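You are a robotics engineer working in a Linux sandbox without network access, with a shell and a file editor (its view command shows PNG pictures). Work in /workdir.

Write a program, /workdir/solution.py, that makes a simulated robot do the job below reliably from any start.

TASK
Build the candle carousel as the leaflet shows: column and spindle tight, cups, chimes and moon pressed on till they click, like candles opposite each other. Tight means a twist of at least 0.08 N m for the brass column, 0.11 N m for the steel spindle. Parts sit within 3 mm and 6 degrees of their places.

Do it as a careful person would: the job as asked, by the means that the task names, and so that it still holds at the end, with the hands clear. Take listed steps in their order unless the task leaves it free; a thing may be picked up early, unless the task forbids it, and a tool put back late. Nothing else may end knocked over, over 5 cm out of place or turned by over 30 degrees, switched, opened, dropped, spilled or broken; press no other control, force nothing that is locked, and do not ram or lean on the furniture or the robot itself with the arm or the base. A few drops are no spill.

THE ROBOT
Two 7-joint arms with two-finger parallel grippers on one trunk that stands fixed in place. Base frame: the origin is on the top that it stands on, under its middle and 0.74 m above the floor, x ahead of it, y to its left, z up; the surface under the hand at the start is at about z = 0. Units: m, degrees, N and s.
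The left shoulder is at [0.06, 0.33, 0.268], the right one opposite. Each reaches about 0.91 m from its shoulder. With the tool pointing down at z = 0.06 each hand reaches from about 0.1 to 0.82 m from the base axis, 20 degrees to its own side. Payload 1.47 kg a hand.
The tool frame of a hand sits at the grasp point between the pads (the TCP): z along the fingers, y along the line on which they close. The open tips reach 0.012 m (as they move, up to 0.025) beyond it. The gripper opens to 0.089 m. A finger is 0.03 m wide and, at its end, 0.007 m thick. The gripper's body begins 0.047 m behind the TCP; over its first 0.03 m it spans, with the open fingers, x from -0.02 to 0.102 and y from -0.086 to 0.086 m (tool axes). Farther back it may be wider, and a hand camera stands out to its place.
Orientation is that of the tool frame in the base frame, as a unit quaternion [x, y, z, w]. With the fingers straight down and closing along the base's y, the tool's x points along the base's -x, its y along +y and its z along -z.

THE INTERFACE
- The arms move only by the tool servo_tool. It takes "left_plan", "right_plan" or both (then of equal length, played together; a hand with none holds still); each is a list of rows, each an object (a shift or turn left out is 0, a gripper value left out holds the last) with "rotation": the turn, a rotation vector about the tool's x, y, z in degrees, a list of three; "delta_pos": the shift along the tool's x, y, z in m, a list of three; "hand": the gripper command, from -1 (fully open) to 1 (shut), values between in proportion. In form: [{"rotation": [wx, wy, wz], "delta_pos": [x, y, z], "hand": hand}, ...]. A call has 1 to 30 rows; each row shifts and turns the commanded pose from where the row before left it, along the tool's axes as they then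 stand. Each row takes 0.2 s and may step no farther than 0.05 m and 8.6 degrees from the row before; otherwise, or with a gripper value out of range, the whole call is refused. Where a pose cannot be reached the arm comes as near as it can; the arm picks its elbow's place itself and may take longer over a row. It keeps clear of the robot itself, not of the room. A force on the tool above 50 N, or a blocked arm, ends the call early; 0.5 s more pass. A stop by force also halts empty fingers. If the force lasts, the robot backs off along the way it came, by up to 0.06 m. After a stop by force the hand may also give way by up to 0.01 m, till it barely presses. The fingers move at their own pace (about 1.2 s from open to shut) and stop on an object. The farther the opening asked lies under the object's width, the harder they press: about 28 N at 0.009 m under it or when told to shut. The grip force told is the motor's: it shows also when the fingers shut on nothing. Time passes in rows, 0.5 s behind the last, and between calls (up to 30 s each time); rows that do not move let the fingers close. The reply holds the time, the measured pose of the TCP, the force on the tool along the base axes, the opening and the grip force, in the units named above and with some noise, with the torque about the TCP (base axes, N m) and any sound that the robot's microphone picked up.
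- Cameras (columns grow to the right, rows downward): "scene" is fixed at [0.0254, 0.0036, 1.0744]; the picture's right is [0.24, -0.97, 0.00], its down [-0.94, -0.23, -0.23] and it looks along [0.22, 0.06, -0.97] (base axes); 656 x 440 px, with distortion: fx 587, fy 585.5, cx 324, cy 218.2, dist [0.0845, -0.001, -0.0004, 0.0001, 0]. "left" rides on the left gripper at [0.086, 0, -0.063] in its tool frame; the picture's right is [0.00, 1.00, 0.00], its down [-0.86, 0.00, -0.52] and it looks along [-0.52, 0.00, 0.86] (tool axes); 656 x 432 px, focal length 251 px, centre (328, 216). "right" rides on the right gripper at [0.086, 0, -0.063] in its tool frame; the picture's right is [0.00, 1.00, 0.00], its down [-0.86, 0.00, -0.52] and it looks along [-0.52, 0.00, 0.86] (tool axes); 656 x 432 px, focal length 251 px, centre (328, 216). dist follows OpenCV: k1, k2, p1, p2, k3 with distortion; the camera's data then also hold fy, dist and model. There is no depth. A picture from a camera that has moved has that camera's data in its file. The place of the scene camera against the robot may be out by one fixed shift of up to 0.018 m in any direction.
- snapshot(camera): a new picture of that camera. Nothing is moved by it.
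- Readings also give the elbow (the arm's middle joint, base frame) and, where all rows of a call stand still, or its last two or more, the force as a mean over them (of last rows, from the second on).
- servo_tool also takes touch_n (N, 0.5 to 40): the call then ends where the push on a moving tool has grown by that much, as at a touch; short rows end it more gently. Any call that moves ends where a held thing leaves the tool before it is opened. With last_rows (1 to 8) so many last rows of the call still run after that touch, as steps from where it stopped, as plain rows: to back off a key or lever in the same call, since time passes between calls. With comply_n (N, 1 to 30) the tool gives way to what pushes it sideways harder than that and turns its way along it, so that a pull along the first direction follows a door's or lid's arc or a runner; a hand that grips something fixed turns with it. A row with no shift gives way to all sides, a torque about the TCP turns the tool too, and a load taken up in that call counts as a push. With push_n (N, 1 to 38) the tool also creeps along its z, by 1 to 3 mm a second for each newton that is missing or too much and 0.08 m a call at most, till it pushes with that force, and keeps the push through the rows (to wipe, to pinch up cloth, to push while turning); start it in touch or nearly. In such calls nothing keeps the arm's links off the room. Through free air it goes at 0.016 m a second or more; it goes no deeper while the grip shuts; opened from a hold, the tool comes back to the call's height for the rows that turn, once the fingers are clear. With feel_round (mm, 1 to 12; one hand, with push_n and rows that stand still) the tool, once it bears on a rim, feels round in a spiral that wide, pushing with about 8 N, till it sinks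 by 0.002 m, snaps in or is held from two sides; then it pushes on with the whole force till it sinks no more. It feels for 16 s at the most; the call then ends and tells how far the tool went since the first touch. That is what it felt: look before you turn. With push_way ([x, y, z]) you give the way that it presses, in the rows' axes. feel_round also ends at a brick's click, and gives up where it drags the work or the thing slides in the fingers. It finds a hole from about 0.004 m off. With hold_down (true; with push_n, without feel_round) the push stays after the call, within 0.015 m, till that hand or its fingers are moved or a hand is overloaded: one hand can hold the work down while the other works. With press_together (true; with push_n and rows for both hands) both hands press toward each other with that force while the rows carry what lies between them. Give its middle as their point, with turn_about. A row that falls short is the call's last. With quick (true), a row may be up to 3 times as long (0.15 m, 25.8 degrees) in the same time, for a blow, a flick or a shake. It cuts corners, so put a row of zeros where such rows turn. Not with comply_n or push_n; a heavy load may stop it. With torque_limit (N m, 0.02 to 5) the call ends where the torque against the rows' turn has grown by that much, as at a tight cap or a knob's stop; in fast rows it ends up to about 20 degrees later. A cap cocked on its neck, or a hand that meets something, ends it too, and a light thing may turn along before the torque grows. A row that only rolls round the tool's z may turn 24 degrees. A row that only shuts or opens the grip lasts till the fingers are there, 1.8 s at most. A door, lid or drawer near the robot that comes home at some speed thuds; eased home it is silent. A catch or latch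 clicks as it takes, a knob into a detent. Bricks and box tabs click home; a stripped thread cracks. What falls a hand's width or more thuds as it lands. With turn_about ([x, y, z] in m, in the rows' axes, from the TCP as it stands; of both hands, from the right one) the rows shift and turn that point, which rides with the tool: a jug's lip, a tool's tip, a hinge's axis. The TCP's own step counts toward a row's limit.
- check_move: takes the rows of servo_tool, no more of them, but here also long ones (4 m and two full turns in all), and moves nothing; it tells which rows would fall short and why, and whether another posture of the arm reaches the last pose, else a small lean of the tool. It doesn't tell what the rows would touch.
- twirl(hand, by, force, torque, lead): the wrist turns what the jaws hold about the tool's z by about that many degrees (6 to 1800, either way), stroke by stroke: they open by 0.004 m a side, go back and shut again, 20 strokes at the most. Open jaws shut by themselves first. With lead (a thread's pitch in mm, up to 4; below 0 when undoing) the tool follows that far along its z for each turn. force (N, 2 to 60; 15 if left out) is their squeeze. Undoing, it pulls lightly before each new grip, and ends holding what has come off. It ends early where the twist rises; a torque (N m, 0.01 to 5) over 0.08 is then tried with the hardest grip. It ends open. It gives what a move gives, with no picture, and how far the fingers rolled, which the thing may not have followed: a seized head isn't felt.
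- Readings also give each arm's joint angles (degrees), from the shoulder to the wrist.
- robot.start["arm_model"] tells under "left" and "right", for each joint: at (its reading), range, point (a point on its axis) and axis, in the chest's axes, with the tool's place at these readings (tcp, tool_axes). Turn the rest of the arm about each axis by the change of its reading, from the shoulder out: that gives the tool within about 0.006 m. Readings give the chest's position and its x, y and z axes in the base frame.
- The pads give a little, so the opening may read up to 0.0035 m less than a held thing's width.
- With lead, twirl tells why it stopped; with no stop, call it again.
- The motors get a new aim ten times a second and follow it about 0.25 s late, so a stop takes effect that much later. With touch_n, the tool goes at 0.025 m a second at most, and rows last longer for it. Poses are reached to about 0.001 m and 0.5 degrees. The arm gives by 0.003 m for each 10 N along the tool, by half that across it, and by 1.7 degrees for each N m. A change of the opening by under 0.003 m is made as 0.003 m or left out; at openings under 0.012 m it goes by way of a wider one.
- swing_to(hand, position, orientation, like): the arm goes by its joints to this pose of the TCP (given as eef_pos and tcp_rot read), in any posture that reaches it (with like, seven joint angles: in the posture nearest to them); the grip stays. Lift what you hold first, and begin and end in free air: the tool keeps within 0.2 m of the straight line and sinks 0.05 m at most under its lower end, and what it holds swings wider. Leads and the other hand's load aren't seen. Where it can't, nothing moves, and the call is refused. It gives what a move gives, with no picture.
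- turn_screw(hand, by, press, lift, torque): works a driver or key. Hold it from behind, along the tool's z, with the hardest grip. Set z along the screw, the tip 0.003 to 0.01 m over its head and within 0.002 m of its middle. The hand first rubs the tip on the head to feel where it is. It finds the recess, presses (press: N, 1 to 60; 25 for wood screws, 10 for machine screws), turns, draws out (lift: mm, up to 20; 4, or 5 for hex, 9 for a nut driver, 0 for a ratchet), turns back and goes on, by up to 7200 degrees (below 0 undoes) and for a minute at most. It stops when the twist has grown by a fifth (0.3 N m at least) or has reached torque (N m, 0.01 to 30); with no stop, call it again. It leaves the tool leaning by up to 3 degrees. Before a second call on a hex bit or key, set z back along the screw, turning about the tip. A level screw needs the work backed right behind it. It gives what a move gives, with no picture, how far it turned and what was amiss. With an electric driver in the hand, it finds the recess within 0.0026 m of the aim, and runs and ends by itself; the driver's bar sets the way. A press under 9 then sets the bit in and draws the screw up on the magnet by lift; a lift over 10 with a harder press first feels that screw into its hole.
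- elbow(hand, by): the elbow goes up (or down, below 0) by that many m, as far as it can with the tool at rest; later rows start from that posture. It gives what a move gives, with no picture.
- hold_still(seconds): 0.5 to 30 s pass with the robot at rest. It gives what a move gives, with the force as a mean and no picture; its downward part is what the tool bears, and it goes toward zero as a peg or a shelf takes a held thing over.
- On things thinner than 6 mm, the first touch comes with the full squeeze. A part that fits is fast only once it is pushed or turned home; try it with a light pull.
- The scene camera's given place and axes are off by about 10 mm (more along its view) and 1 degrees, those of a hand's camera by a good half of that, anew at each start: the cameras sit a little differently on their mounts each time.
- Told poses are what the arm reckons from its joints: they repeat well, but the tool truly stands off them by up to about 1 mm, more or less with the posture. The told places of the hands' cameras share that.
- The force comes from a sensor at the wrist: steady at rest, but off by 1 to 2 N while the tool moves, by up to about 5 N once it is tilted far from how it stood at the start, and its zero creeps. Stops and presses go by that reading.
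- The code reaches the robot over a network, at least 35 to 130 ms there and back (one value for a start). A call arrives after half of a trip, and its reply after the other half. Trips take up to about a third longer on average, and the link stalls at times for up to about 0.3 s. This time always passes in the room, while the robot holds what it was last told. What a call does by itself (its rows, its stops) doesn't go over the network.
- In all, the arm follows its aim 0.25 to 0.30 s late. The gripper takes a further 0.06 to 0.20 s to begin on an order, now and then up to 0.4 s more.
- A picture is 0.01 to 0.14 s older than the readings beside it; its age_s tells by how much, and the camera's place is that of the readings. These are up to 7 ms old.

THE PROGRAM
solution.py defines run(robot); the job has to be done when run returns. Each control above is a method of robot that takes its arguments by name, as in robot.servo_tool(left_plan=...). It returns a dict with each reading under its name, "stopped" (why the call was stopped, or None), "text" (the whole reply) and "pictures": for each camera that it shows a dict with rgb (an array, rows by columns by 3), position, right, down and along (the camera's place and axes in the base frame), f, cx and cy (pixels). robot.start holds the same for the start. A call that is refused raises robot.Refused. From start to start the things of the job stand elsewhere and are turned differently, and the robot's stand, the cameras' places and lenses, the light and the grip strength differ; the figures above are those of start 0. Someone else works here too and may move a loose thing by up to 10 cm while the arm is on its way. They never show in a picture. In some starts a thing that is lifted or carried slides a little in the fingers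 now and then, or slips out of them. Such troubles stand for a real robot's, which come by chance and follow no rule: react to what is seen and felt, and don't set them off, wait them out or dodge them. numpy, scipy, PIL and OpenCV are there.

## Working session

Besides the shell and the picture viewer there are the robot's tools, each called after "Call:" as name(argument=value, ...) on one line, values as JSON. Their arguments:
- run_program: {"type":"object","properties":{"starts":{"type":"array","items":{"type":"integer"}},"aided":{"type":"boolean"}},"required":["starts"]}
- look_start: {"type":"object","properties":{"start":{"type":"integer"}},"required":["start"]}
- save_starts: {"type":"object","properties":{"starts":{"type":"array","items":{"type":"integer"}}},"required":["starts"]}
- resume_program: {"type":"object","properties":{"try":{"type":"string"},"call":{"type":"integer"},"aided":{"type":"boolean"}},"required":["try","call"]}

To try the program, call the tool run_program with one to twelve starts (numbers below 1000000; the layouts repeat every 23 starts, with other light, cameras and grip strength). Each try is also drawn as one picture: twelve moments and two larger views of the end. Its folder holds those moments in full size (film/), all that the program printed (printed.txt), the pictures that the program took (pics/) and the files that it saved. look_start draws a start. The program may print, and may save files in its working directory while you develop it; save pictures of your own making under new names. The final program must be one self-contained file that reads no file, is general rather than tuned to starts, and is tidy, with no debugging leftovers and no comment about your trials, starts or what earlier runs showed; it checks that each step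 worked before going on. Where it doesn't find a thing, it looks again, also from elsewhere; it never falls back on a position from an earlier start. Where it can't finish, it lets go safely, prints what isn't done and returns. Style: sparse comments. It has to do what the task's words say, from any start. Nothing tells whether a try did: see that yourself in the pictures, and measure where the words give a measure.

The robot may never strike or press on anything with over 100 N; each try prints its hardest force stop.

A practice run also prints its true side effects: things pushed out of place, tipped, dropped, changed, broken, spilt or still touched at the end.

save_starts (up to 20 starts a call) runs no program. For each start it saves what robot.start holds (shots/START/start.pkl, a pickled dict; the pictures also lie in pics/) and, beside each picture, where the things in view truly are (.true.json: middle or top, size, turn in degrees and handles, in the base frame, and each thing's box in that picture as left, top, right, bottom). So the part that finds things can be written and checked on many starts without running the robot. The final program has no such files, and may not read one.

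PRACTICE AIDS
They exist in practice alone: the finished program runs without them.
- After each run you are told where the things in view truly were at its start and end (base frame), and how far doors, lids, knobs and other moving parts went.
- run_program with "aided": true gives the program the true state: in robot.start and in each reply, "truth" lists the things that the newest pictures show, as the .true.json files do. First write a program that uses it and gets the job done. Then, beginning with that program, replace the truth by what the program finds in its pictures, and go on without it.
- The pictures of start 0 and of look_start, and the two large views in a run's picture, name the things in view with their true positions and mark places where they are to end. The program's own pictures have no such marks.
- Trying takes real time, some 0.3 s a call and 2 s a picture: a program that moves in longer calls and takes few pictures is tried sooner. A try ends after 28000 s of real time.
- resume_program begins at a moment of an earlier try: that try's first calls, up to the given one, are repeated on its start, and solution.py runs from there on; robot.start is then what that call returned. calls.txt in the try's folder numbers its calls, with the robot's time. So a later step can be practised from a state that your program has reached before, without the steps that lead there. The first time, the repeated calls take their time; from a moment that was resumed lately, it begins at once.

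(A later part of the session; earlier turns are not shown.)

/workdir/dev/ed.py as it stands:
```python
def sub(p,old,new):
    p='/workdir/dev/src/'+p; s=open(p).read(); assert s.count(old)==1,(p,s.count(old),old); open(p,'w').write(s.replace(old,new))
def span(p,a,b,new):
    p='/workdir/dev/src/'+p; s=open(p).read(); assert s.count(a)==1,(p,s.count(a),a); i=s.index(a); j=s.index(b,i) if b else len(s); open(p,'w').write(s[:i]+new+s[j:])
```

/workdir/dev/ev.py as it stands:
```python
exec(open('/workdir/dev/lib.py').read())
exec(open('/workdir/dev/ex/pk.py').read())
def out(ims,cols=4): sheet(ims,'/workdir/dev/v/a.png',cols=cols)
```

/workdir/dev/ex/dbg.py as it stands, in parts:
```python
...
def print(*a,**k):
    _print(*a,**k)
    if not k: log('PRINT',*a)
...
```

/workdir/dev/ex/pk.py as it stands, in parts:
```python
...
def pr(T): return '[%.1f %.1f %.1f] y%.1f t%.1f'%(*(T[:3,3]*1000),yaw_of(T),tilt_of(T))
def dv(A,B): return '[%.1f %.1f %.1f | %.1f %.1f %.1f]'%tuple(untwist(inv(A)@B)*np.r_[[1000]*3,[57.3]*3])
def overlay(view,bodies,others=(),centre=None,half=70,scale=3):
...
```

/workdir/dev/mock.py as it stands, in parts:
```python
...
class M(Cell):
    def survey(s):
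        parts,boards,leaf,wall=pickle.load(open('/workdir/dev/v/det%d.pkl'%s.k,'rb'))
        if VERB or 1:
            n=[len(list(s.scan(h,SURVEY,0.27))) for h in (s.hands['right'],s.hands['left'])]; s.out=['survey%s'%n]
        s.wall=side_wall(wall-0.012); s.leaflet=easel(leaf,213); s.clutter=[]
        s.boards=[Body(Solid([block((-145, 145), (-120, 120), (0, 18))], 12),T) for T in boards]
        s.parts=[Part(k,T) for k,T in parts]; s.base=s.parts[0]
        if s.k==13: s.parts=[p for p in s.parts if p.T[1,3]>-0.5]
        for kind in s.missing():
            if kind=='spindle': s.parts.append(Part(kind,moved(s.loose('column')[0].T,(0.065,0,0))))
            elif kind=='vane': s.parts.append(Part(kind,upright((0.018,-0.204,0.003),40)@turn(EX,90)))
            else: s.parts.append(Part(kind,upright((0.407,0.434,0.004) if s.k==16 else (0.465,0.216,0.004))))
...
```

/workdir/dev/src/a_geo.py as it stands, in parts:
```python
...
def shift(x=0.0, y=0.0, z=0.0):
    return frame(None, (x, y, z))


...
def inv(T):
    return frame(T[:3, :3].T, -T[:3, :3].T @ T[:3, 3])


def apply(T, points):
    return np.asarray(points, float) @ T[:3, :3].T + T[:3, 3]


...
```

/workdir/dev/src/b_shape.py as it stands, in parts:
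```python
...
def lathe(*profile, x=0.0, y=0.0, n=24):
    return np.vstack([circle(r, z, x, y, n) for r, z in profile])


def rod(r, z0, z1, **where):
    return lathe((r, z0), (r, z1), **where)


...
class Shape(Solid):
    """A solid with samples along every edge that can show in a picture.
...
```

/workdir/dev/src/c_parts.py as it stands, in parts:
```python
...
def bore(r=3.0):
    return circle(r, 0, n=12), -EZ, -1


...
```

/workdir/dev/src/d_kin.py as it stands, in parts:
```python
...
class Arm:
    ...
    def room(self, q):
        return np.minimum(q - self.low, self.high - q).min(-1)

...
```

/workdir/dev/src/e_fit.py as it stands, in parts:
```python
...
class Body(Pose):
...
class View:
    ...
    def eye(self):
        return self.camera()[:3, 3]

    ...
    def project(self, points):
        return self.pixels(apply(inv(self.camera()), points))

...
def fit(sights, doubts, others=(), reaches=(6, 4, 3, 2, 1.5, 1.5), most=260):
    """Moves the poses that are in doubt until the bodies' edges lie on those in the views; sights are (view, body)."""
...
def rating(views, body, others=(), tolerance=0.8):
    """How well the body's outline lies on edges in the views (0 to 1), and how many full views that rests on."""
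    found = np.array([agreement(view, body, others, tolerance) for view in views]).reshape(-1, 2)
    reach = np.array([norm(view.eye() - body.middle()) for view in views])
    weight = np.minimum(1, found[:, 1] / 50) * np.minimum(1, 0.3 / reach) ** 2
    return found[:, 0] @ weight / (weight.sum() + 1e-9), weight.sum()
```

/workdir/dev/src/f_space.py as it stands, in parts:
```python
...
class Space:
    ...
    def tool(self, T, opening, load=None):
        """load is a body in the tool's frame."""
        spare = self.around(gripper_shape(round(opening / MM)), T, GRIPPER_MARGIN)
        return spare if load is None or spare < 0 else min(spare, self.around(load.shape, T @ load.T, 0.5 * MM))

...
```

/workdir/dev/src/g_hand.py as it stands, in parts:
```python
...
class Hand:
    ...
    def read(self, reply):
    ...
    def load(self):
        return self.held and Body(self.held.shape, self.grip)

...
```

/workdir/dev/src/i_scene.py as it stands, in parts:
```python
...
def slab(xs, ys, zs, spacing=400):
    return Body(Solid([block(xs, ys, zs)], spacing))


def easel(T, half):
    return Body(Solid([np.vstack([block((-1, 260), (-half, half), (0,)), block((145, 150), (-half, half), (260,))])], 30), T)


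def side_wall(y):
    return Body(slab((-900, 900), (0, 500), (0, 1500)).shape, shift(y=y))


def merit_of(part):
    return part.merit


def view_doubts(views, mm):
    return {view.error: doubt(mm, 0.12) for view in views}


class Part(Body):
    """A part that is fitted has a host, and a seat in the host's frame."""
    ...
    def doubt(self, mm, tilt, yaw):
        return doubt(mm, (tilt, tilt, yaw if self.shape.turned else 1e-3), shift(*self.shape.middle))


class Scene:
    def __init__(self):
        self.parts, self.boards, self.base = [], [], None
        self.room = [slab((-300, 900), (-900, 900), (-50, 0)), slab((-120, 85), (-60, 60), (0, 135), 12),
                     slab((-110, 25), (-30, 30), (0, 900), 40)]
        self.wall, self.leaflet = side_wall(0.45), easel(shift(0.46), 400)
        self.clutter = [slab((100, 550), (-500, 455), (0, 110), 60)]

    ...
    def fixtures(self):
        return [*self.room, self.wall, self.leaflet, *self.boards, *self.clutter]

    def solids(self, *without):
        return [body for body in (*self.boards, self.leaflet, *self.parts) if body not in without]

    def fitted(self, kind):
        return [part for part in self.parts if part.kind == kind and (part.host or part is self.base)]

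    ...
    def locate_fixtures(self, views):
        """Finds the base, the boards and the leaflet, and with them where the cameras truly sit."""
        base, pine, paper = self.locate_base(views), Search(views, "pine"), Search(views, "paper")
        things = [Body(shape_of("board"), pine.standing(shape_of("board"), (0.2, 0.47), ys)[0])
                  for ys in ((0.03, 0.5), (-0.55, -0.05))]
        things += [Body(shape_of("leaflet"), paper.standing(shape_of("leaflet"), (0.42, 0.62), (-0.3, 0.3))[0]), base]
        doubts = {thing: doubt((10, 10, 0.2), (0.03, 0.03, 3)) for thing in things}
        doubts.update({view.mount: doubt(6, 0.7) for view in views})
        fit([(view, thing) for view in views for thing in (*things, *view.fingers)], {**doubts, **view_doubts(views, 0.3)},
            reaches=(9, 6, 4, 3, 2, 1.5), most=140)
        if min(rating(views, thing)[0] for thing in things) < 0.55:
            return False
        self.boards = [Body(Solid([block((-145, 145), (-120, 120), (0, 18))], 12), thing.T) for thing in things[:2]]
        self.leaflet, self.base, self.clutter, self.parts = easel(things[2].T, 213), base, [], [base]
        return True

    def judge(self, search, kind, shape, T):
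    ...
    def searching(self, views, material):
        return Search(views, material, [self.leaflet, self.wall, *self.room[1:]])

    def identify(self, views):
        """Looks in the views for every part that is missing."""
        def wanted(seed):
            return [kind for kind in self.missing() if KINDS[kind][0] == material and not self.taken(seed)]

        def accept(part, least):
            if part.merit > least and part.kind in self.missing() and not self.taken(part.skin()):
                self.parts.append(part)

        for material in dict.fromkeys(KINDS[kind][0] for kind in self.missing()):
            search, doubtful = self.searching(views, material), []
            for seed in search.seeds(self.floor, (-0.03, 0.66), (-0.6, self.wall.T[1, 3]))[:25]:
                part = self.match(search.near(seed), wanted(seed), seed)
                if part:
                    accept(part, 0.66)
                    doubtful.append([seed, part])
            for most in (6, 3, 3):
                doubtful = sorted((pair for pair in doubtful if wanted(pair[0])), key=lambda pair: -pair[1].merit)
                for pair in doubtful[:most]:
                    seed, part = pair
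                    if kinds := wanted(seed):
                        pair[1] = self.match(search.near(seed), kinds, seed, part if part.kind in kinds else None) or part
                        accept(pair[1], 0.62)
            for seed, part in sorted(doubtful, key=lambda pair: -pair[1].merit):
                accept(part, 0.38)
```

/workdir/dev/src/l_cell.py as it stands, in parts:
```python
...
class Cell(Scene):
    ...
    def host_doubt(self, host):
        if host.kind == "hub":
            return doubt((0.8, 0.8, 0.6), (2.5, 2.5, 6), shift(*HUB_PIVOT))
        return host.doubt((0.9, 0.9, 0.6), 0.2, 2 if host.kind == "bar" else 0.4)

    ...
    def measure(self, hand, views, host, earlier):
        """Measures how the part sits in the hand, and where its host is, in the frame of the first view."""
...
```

View /workdir/dev/v/a.png

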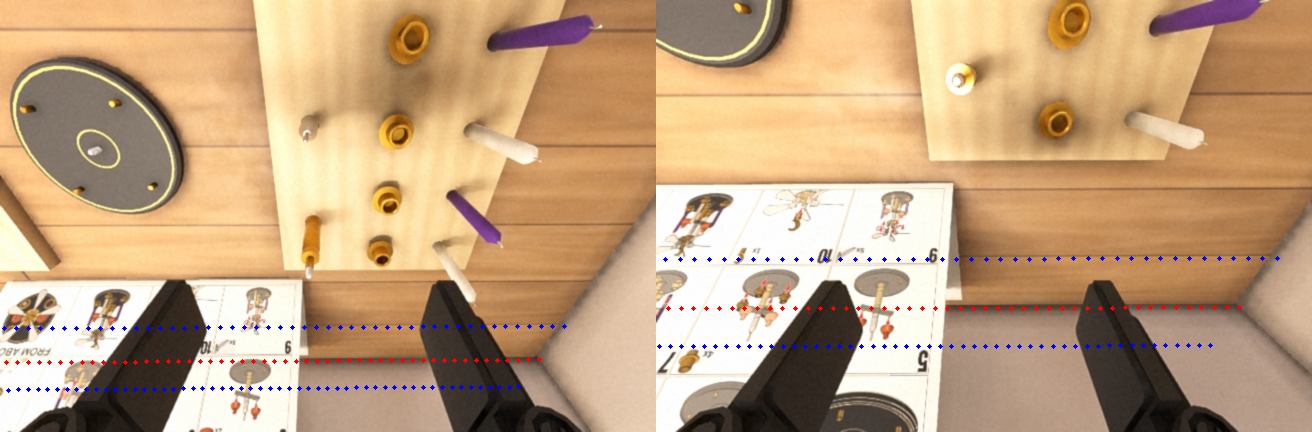

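```bash
cd /workdir && python3 - <<'E'
exec(open('/workdir/dev/ed.py').read())
sub('i_scene.py','''def merit_of(part):''','''def back_wall(x):
    return Body(slab((0, 500), (-900, 900), (0, 1500)).shape, shift(x))


def merit_of(part):''')
sub('i_scene.py',"self.wall, self.leaflet = side_wall(0.45), easel(shift(0.46), 400)","self.wall, self.back, self.leaflet = side_wall(0.45), back_wall(0.66), easel(shift(0.46), 400)")
sub('i_scene.py',"return [*self.room, self.wall, self.leaflet,","return [*self.room, self.wall, self.back, self.leaflet,")
sub('i_scene.py',"easel(things[2].T, 213), base, [], [base]\n","easel(things[2].T, 213), base, [], [base]\n        self.back = back_wall(self.leaflet.T[0, 3] + 0.185)\n")
sub('i_scene.py',"[self.leaflet, self.wall, *self.room[1:]]","[self.leaflet, self.wall, self.back, *self.room[1:]]")
sub('i_scene.py',"(-0.03, 0.66), (-0.6,","(-0.03, self.back.T[0, 3] - 0.04), (-0.6,")
E
sed -i 's/s.leaflet=easel(leaf,213);/s.leaflet=easel(leaf,213); s.back=back_wall(leaf[0,3]+0.185);/' dev/mock.py
grep -v '  \. ' runs/028_start0/log.txt | awk '/fetch cup/{f=1} f' | grep -v '> \(check\|measure\|follow\|approach\|insert\|sits\)' | cut -c1-170 | sed -n 28,85p
```

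```text
#508 t832 > pick left cup
#519 t845 < follow_slide 0.58 slid [-0.4 0.1 -0.3 | -0.1 0.2 -0.1] 
#519 t845 < pick grasp [ 0.  0. 21.] w19.2 fam (0, -1) lean 0 
#519 t845 < fetch left cpu 1.7
#519 t845 > place left
#519 t845 > bring left
#521 t850 < check_carousel True [258.9 70.9 -1.1] y56.2 t0.2 0.76/0.94 
#521 t850 < follow_slide 0.59 slid [-0.4 0.1 -0.3 | -0.1 0.2 -0.1] 
#525 t855 < follow_slide 0.63 slid [-0.4 0.1 -0.3 | -0.1 0.2 -0.1] 
#525 t855 < measure 0.61 slid [-0.1 0.2 0.0 | 0.3 -0.3 -0.2] host [258.9 71.1 -0.8] y56.1 t0.1 0.76 
#537 t872 < insert True left [-0.2 -0.   0.4] 
#543 t878 < sits True [247.7 128.0 13.1] y56.1 t0.1 0.56 TRUE d[ 0.7  0.  -1.1] y32.0 t0 
#543 t878 > fetch cup
#543 t878 > inspect cup
#553 t896 < inspect 2 views m0.72 -> [205.4 341.0 18.5] y-32.3 t1.2 m0.66 moved [-0.2 -0.3 1.3 | 1.5 -0.3 156.9] TRUE d[ 0.1 -0.1  0.3] y-90.0 t0 
#555 t902 > pick left cup
#565 t919 < follow_slide 0.62 slid [1.2 -0.6 -0.8 | -1.8 -3.9 -0.1] 
#565 t919 < pick grasp [ 0.  0. 21.] w19.2 fam None lean 14 
#565 t919 > set_down left
#565 t919 REFUSED swing_to left it found no way there; nothing moved [ 27. -13. -15. 119.  78.  15.  68.] from [ 64. -26. -36. 153. 156. -64.  -9.]
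#566 t921 REFUSED swing_to left it found no way there; nothing moved [ 27. -13. -15. 119.  78.  15.  68.] from [ 45. -19. -25. 136. 118. -24.  28.]
#574 t936 < fetch None cpu 5.3
#574 t936 > fetch cup
#574 t936 > inspect cup
#583 t949 < inspect 2 views m0.66 -> [399.4 140.8 0.6] y-10.4 t0.3 m0.65 moved [-1.2 0.3 0.6 | -0.1 0.0 22.0] TRUE d[ 0.5 -0.1  0.4] y-90.0 t0 
#586 t954 > pick left cup
#597 t973 < follow_slide 0.71 slid [-0.4 0.3 -0.1 | -0.0 0.1 0.1] 
#597 t973 < pick grasp [ 0.  0. 12.] w32.0 fam None lean 0 
#597 t973 > set_down left
#602 t981 < fetch None cpu 5.4
#602 t981 > fetch cup
#602 t981 > inspect cup
#610 t989 < inspect 2 views m0.65 -> [400.9 139.5 0.6] y-10.6 t0.8 m0.66 moved [0.2 -0.1 0.7 | -0.7 -0.5 -0.0] TRUE d[-0.2 -0.3  0.3] y-90.0 t0 
#612 t994 REFUSED swing_to left it found no way there; nothing moved [-90. -50. -13. 112.  63. 139.  96.] from [ 20.  -7.  11. 126.   1.  61. 158.]
#614 t998 > pick left cup
#624 t1015 < follow_slide 0.61 slid [-0.1 -0.0 -0.0 | 0.0 0.3 -0.0] 
#624 t1015 < pick grasp [ 0.  0. 21.] w19.2 fam None lean 1 
#624 t1015 > set_down left
#629 t1023 < fetch None cpu 5.2
#629 t1023 PRINT cup: the cup doesn't come to lie well; trying again
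#629 t1023 > recover
#630 t1024 > search
#640 t1040 > identify
#640 t1040 < identify 4 views, missing ['vane'] cpu 5.9
#640 t1040 < search ['vane'] cpu 6.4
#640 t1040 > fetch cup
#640 t1040 > inspect cup
#647 t1054 < inspect 2 views m0.66 -> [400.3 140.0 0.8] y-135.2 t1.0 m0.65 moved [-0.1 0.6 0.4 | 0.0 1.0 -124.6] TRUE d[ 0.4 -0.2  0.6] y-91.0 t0 
#650 t1060 > pick left cup
#660 t1078 < follow_slide 0.70 slid [0.1 0.1 0.1 | -0.2 0.1 0.0] 
#660 t1078 < pick grasp [ 0.  0. 12.] w32.0 fam None lean 1 
#660 t1078 > set_down left
#665 t1085 < fetch None cpu 5.2
#665 t1085 > fetch cup
#665 t1085 > inspect cup
#673 t1096 < inspect 2 views m0.65 -> [400.9 140.2 0.5] y62.1 t0.8 m0.69 moved [-0.3 0.2 0.1 | 0.5 1.3 -162.6] TRUE d[-0.2  0.3  0.3] y-91.0 t0 
#674 t1098 REFUSED swing_to left it found no way there; nothing moved [-90. -50. -13. 112.  63. 139.  96.] from [ 33.   4.  17. 130. -38.  72. -43.]
#675 t1100 REFUSED swing_to left it found no way there; nothing moved [-90. -50. -13. 112.  63. 139.  96.] from [-28. -23.   1. 121.  12. 105.  27.]
```

```bash
cd /workdir && for k in 0 14 1; do echo == $k; grep -v '  \. ' runs/028_start$k/log.txt | awk '/fetch bar/{f=1} /fetch cup/{exit} f' | grep '< \(sits\|measure\|insert\|bites\|check\|pick\)\|> fetch' | cut -c1-150 | grep -v 'check_car' | sed 's/slid \[[^]]*\]//' ; done
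```

```text
== 0
#169 t308 > fetch bar
#192 t351 < pick grasp [0.  0.  7.5] w17.6 fam (0, 1) lean 0 
#198 t357 < measure 0.68  host [258.6 70.2 13.6] y56.4 t0.2 0.79 
#200 t363 < insert True left [0.5 0.2 0.4] 
#206 t369 < sits True [258.8 70.6 88.9] y-123.6 t0.3 0.49 TRUE d[-0.2 -0.4 -1.2] y56.0 t0 
#206 t369 > fetch spindle
#224 t394 < pick grasp [ 0.  0. 29.] w16.1 fam (0, -1) lean 0 
#230 t402 < measure 0.55  host [258.8 71.3 89.1] y-123.8 t0.2 0.79 
#232 t406 < insert True left [ 0.3 -0.2  7.7] 
#241 t429 < bites False 
#245 t434 < measure 0.68  host [258.8 71.3 89.1] y-123.6 t0.2 0.75 
#247 t438 < insert True left [0.4 0.1 7.4] 
#257 t463 < bites False 
#260 t466 < measure 0.54  host [259.1 71.4 88.8] y-123.7 t0.1 0.75 
#262 t471 < insert True left [ 0.1 -0.4  6. ] 
#270 t492 < bites True 
#339 t615 < sits True [258.8 71.5 103.2] y-123.7 t0.3 0.43  
#339 t615 > fetch chime
#359 t642 < pick grasp [ 0.  0. 22.] w12.3 fam (0, -1) lean 2 
#366 t651 < measure 0.77  host [259.3 70.5 88.7] y-129.0 t0.2 0.76 
#394 t687 < insert True left [-0.5 -0.2 -3.7] 
#400 t695 < sits True [285.0 102.5 95.5] y-129.0 t0.3 0.55  
#400 t695 > fetch chime
#418 t714 < pick grasp [ 0.  0. 22.] w12.3 fam (0, 1) lean 0 
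#424 t720 < measure 0.78  host [259.0 70.1 88.2] y-129.3 t0.3 0.65 
#441 t743 < insert True left [0.7 0.6 1. ] 
#447 t749 < sits True [233.3 38.8 95.8] y-129.3 t0.3 0.59  
== 14
#136 t248 > fetch bar
#157 t278 < pick grasp [-27.   0.   4.] w11.2 fam (6, 1) lean 1 
#164 t286 < measure 0.74  host [368.3 -92.7 13.8] y53.7 t0.1 0.84 
#166 t292 < insert True left [ 0.4 -0.2  0.6] 
#172 t298 < sits True [368.7 -92.5 88.8] y-126.3 t0.2 0.62 TRUE d[-0.3  0.5 -1.3] y54.0 t0 
#172 t298 > fetch spindle
#190 t317 < pick grasp [ 0.  0. 29.] w16.1 fam (0, -1) lean 1 
#196 t323 < measure 0.57  host [368.6 -93.0 88.8] y-126.2 t0.2 0.58 
#198 t327 < insert True left [ 0.9 -1.2  3.2] 
#207 t352 < bites False 
#210 t353 < measure 0.70  host [368.8 -92.9 88.4] y-126.2 t0.2 0.59 
#212 t358 < insert True left [ 0.7 -0.6  7.1] 
#221 t381 < bites False 
#224 t386 < measure 0.58  host [368.1 -92.7 88.7] y-126.2 t0.2 0.71 
#226 t389 < insert True left [-1.   0.2  5.7] 
#234 t409 < bites True 
#298 t528 < sits True [368.6 -92.5 103.2] y-126.2 t0.2 0.45  
#298 t528 > fetch chime
#320 t562 < pick grasp [ 0.  0. 22.] w12.3 fam (0, 1) lean 2 
#326 t569 < measure 0.84  host [368.7 -93.2 88.4] y-130.9 t0.1 0.83 
#349 t598 < insert True left [-0.1  0.8 -1.6] 
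#355 t605 < sits True [395.2 -62.3 95.5] y-130.9 t0.2 0.70 TRUE d[-0.8 -0.2 -1.7] y-131.0 t0 
#355 t605 > fetch chime
#371 t624 < pick TROUBLE the chime slipped out of the fingers
#380 t635 > fetch chime
#398 t657 < pick grasp [ 0.  0. 22.] w12.3 fam (0, 1) lean 1 
#404 t664 < measure 0.84  host [369.0 -93.2 88.4] y-131.3 t0.1 0.79 
#422 t687 < insert True left [0.1 0.4 1.1] 
#429 t695 < sits True [342.0 -124.1 95.7] y-131.3 t0.2 0.62  
== 1
#141 t265 > fetch bar
#163 t301 < pick grasp [0.  0.  7.5] w17.6 fam (0, 1) lean 1 
#174 t317 < measure 0.76  host [293.4 36.7 13.5] y33.7 t0.1 0.69 
#176 t323 < insert True left [ 0.   0.5 -0.5] 
#183 t333 < sits True [293.5 36.6 89.2] y123.7 t0.1 0.58 TRUE d[-0.5 -1.4 -1. ] y-56.0 t0 
#183 t333 > fetch spindle
#202 t364 < pick grasp [ 0.  0. 29.] w16.1 fam (0, -1) lean 0 
#208 t369 < measure 0.69  host [294.0 37.2 88.9] y123.9 t0.1 0.75 
#210 t373 < insert True left [-0.6 -0.5  5.8] 
#218 t394 < bites True 
#269 t491 < sits True [293.6 36.6 103.5] y123.9 t0.1 0.72  
#269 t491 > fetch chime
#289 t519 < pick grasp [ 0.  0. 22.] w12.3 fam (0, 1) lean 3 
#295 t524 < measure 0.88  host [294.2 36.8 88.5] y122.6 t0.0 0.72 
#313 t548 < insert True left [1.  0.6 0.7] 
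#319 t553 < sits True [315.6 1.5 96.0] y122.6 t0.1 0.41  
#319 t553 > fetch chime
#336 t572 < pick grasp [ 0.  0. 22.] w12.3 fam (0, -1) lean 0 
#343 t581 < measure 0.86  host [293.6 36.9 88.3] y124.8 t0.1 0.79 
#365 t609 < insert True left [ 0.7  0.8 -0.9] 
#371 t616 < sits True [270.1 70.2 95.8] y124.8 t0.1 0.62  
```

```bash
cd /workdir && for k in 0 1 13 14 19; do echo == $k; awk '/> insert .* (base|bar)$/{f=1} /> screw|fetch chime/{f=0} /fetch chime/{exit} f' runs/028_start$k/log.txt | grep -v 'swing\|snap\|>' | awk '/TOUCH/{print "touch",$0} /< bites/{print p2; print p1; print} /< insert|< measure/{print} {p2=p1;p1=$0}' | sed 's/ \. servo . //; s/!!.*//; s/host.*//; s/t[0-9][0-9]* //' | cut -c1-100; done 2>&1 | head -64
```

```text
== 0
touch #123  [258.8  71.4  94.6] F [ 0.3 -0.6 -3.1] Mz -0.01 o 18.0  
#123 < insert True left [-0.1  0.5  4.6] 
#131  [258.6  70.9  93.7] F [ 0.9  2.3 -8. ] Mz -0.03 o 18.0 
#132  [258.6  70.9  93.6] F [-0.7  4.4 -3. ] Mz -0.01 o 18.0 
#132 < bites True 
touch #232  [259.6  70.9 154.9] F [-0.2  0.7  0.1] Mz 0.00 o 15.9  
#232 < insert True left [ 0.3 -0.2  7.7] 
#240  [259.3  70.8 170.9] F [-0.1  0.4 -0.6] Mz -0.02 o 15.9 
#241  [259.6  70.8 170.7] F [-0.2  0.4 -0.2] Mz -0.01 o 15.9 
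#241 < bites False 
#245 < measure 0.68 slid [-0.1 -1.0 -1.0 | -0.3 -0.2 0.2] 
touch #247  [258.8  70.5 154.8] F [-0.5  1.3 -0.4] Mz -0.01 o 15.9  
#247 < insert True left [0.4 0.1 7.4] 
#256  [258.   70.8 170.9] F [ 0.   0.3 -1. ] Mz -0.01 o 15.9 
#257  [258.8  70.2 170.9] F [-0.3  0.2 -0.8] Mz -0.01 o 15.9 
#257 < bites False 
#260 < measure 0.54 slid [-0.0 -0.8 -0.6 | -0.1 -0.1 0.3] 
touch #262  [258.5  70.7 152.5] F [-0.8  0.5  0.8] Mz -0.01 o 15.9  
#262 < insert True left [ 0.1 -0.4  6. ] 
#269  [258.3  71.1 152.6] F [ 1.1 -0.9 -5.7] Mz -0.02 o 15.7 
#270  [258.4  71.  152.6] F [ 0.2  0.7 -3.5] Mz -0.01 o 15.7 
#270 < bites True 
== 1
touch #98  [293.4  36.8  94.5] F [ 0.6 -0.4 -2.6] Mz 0.00 o 18.2  
#98 < insert True left [0.  0.7 3.8] 
#106  [293.4  37.3  94.7] F [ 1.4 -1.2 -5.8] Mz -0.02 o 17.5 
#107  [293.4  37.3  94.7] F [ 0.2  0.1 -3.6] Mz -0.01 o 17.5 
#107 < bites True 
touch #210  [294.3  37.7 151.9] F [-0.2  0.   0.7] Mz 0.00 o 15.5  
#210 < insert True left [-0.6 -0.5  5.8] 
#217  [294.5  36.7 151.6] F [-1.1  1.1 -7. ] Mz 0.00 o 15.5 
#218  [294.5  36.7 151.6] F [-2.9  3.4 -3.5] Mz 0.01 o 15.5 
#218 < bites True 
== 13
touch #113  [ 351.1 -122.8   95. ] F [ 0.8 -0.6 -2.1] Mz 0.00 o 17.9  
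#113 < insert True left [0.2 0.1 3.9] 
#121  [ 351.  -122.5   95.2] F [ 1.1 -1.2 -5. ] Mz 0.00 o 17.9 
#122  [ 351.  -122.5   95.2] F [ 0.2  0.2 -3.6] Mz 0.01 o 17.9 
#122 < bites True 
touch #246  [ 354.  -126.3  155.8] F [-0.2  1.  -0.5] Mz -0.01 o 15.7  
#246 < insert True left [ 0.1 -0.3  6.9] 
#255  [ 347.2 -120.1  155.7] F [ 4.3 -3.6 -5.7] Mz -0.02 o 15.7 
#256  [ 347.3 -120.2  155.7] F [ 4.2 -3.1 -3.4] Mz -0.04 o 15.7 
#256 < bites True 
== 14
touch #85  [368.  -92.9  99.8] F [ 0.   0.2 -1.5] Mz 0.01 o 17.9  
touch #88  [368.1 -92.4  94.1] F [-0.1  0.  -2.4] Mz 0.00 o 17.9  
#88 < insert True left [0.1 0.2 4.1] 
#96  [367.7 -92.5  93.8] F [ 1.9 -2.3 -6.9] Mz 0.00 o 17.9 
#97  [367.7 -92.5  93.8] F [ 0.6 -0.4 -2.9] Mz 0.01 o 17.9 
#97 < bites True 
touch #198  [371.3 -94.4 151. ] F [ 2.8 -3.  -1. ] Mz 0.02 o 16.0  
#198 < insert True left [ 0.9 -1.2  3.2] 
#206  [366.7 -92.7 168. ] F [-0.1 -0.1 -0.6] Mz 0.00 o 16.0 
#207  [371.  -93.4 167.3] F [ 0.2 -0.5 -0.6] Mz 0.02 o 16.0 
#207 < bites False 
#210 < measure 0.70 slid [1.8 -1.6 -2.4 | 1.4 1.5 -0.6] 
touch #212  [373.1 -94.  155.1] F [ 0.6 -0.4  0.5] Mz 0.01 o 16.0  
#212 < insert True left [ 0.7 -0.6  7.1] 
#220  [365.6 -92.8 171.7] F [ 0.3 -0.6 -0.2] Mz 0.01 o 16.0 
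#221  [372.3 -93.9 171.1] F [-0.1  0.1 -0.3] Mz 0.01 o 16.0 
#221 < bites False 
#224 < measure 0.58 slid [0.9 -0.3 -0.4 | 2.1 1.2 -0.7] 
```

```bash
cd /workdir && cat > /tmp/t.py <<'E'
exec(open('/workdir/dev/ev.py').read())
ims=[]
for f in ('028_start14/ev/0196_measure.pkl','028_start13/ev/0244_measure.pkl','028_start0/ev/0230_measure.pkl'):
    c,a,k=load(f); h,V,host,e=a; Cell.measure(c,*a)
    print(dv(inv(h.grasp.T),h.grip),len(V))
    for v in V: ims.append(overlay(v,[h.held,host],c.solids(),v.project(apply(h.held.T,(0,0,0.012))),55,4))
out(ims,3)
E
ls runs/028_start13/ev | grep measure | head -4; python3 /tmp/t.py
```

```text
0111_measure.pkl
0210_measure.pkl
0244_measure.pkl
0359_measure.pkl
[7.5 -7.4 -0.4 | -7.9 -7.8 -0.3] 2
[0.1 -1.4 -3.7 | 4.4 -0.1 0.1] 2
[-0.2 -1.2 -0.5 | -1.6 0.5 0.2] 2
```

View /workdir/dev/v/a.png

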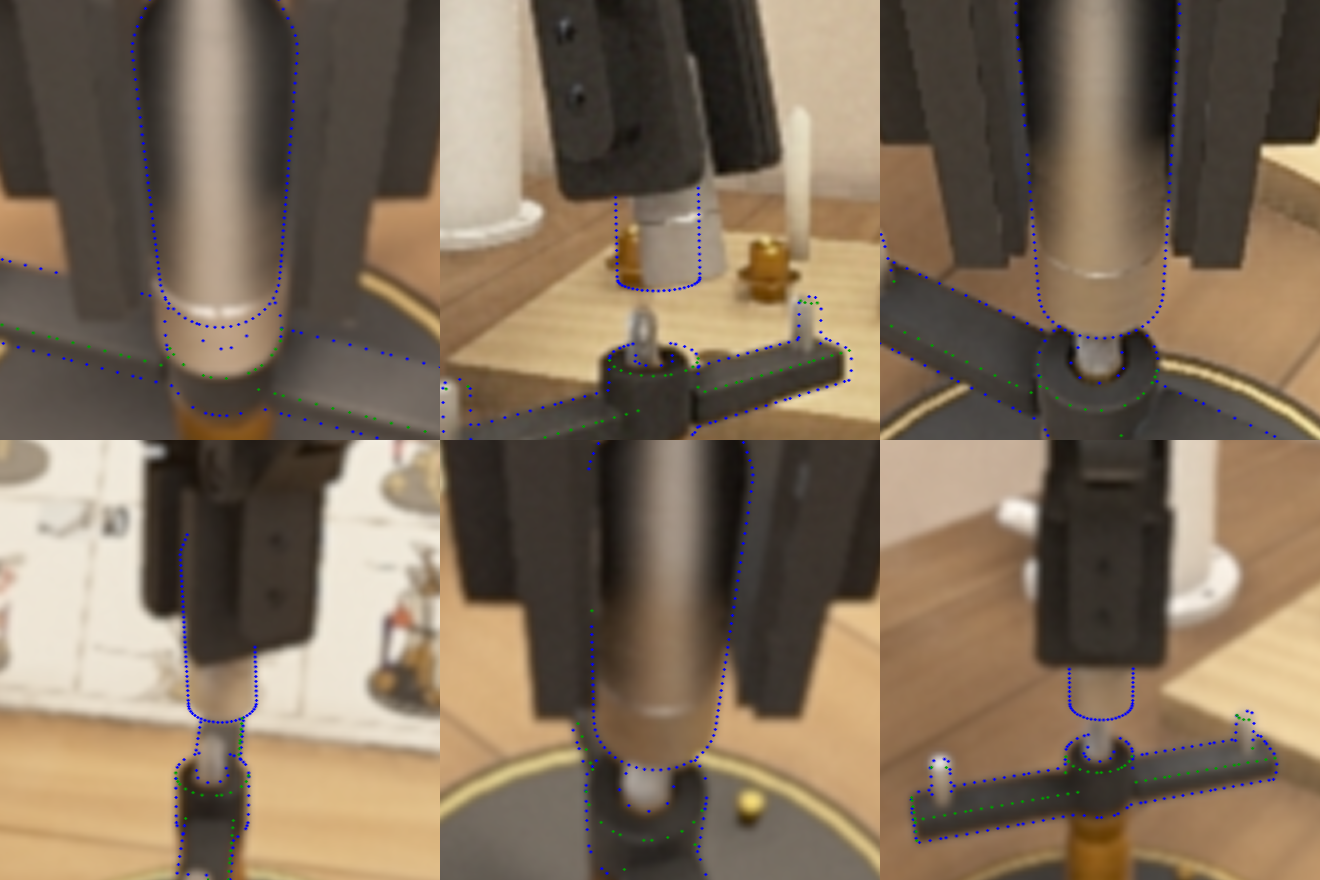

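```bash
cd /workdir && cat > /tmp/t.py <<'E'
exec(open('/workdir/dev/ev.py').read())
E=[]
for k in (0,1,13,14,19):
    for f in sorted(glob.glob('/workdir/runs/028_start%d/ev/*_measure.pkl'%k))[:7]:
        c,a,_=load(f)
        if a[0].held.kind=='spindle' and len(a[1])==2: E.append((c,*a))
print(len(E))
def mk(rf,zs,rb,ch): return Shape([rod(rf,0,zs+0.5),lathe((rf,zs-ch),(rb,zs),(rb,39),(2.9,51)),lathe((1.9,50),(1.9,69.8),(0.9,71.7),n=12)],[bore()])
def ev(sh,show=False):
    tot=[]; ims=[]
    for c,h,V,host,e in E:
        p=Part('spindle',h.tool@inv(h.grasp.T),sh); col=c.fitted('column')[0]; col=Part('column',col.T)
        for v in V: v.error.T=np.eye(4)
        oth=c.solids(h.held,c.fitted('column')[0])
        fit([(v,b) for v in V for b in (p,col)],{p:h.grasp.doubt(1.2,1.5),col:c.host_doubt(col),**view_doubts(V[1:],1.5)},oth)
        r=[rating([v],p,oth)[0] for v in V]; tot.append(r)
        if show: print(dv(h.tool@inv(h.grasp.T),p.T),np.round(r,2),pr(col.T)); ims+=[overlay(v,[p,col],oth,v.project(apply(p.T,(0,0,0.006))),36,4) for v in V]
    if show: out(ims[:10],5)
    return np.mean(tot,0)
for rf,rb in ((8.05,8.06),(7.7,8.0),(7.4,8.0),(7.4,7.7),(7.1,7.7),(7.1,7.4)): print(rf,rb,ev(mk(rf,10,rb,0.4)))
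ev(mk(7.5,10,7.9,0.4),True)
E
OMP_NUM_THREADS=1 python3 /tmp/t.py
```

```text
9
8.05 8.06 [0.66 0.6 ]
7.7 8.0 [0.68 0.62]
7.4 8.0 [0.65 0.58]
7.4 7.7 [0.68 0.59]
7.1 7.7 [0.64 0.54]
7.1 7.4 [0.65 0.53]
[0.2 -0.4 -0.8 | -0.7 0.2 -0.0] [0.68 0.38] [258.9 71.0 14.0] y56.3 t0.3
[0.0 -0.7 -1.2 | 0.3 -0.4 -0.0] [0.67 0.69] [258.9 71.0 14.0] y56.3 t0.2
[0.1 -0.2 -0.6 | 0.4 -0.3 0.0] [0.64 0.45] [259.6 70.5 14.3] y56.3 t0.5
[0.5 -0.7 -0.0 | -1.4 -0.9 0.0] [0.72 0.52] [293.8 36.8 13.6] y33.7 t0.1
[-0.2 -0.5 -2.2 | -0.3 0.1 0.0] [0.72 0.75] [351.5 -122.4 13.8] y6.5 t0.1
[0.6 -0.7 -0.5 | -0.8 -0.4 -0.1] [0.73 0.8 ] [368.4 -92.8 13.6] y53.6 t0.1
[0.8 -0.8 -1.0 | 0.0 0.2 0.0] [0.67 0.71] [368.7 -93.2 13.4] y53.6 t0.1
[0.8 -0.1 -0.0 | 0.2 -0.9 -0.0] [0.47 0.76] [367.9 -92.7 13.8] y53.6 t0.0
[0.5 0.4 0.8 | 0.2 -0.8 0.1] [0.77 0.34] [303.7 -0.7 13.7] y27.0 t0.1
```

View /workdir/dev/v/a.png

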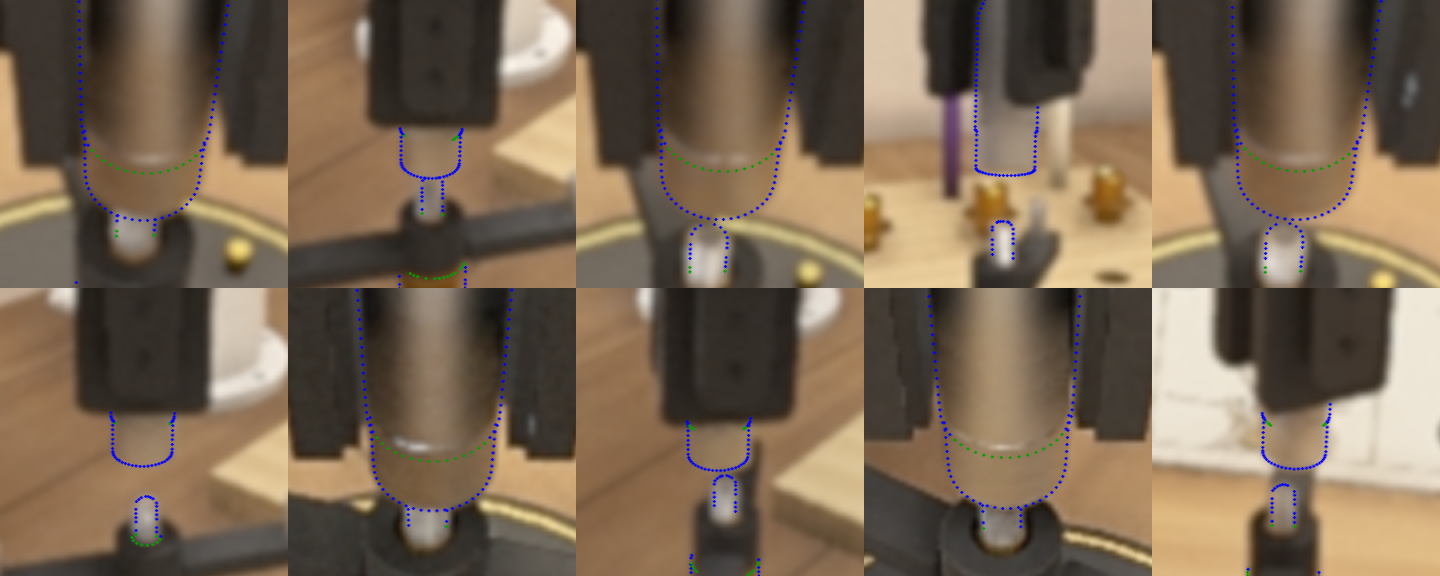

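```bash
cd /workdir && wc -l dev/src/*.py && ls runs | tail -12
```

```text
   120 dev/src/a_geo.py
   164 dev/src/b_shape.py
   104 dev/src/c_parts.py
   110 dev/src/d_kin.py
   191 dev/src/e_fit.py
   159 dev/src/f_space.py
   218 dev/src/g_hand.py
   158 dev/src/h_find.py
   208 dev/src/i_scene.py
   114 dev/src/j_grasp.py
   134 dev/src/k_plan.py
   528 dev/src/l_cell.py
  2208 total
025_start5
025_start6
025_start7
026_start10
026_start2
026_start7
028_start0
028_start1
028_start13
028_start14
028_start19
028_start4
```

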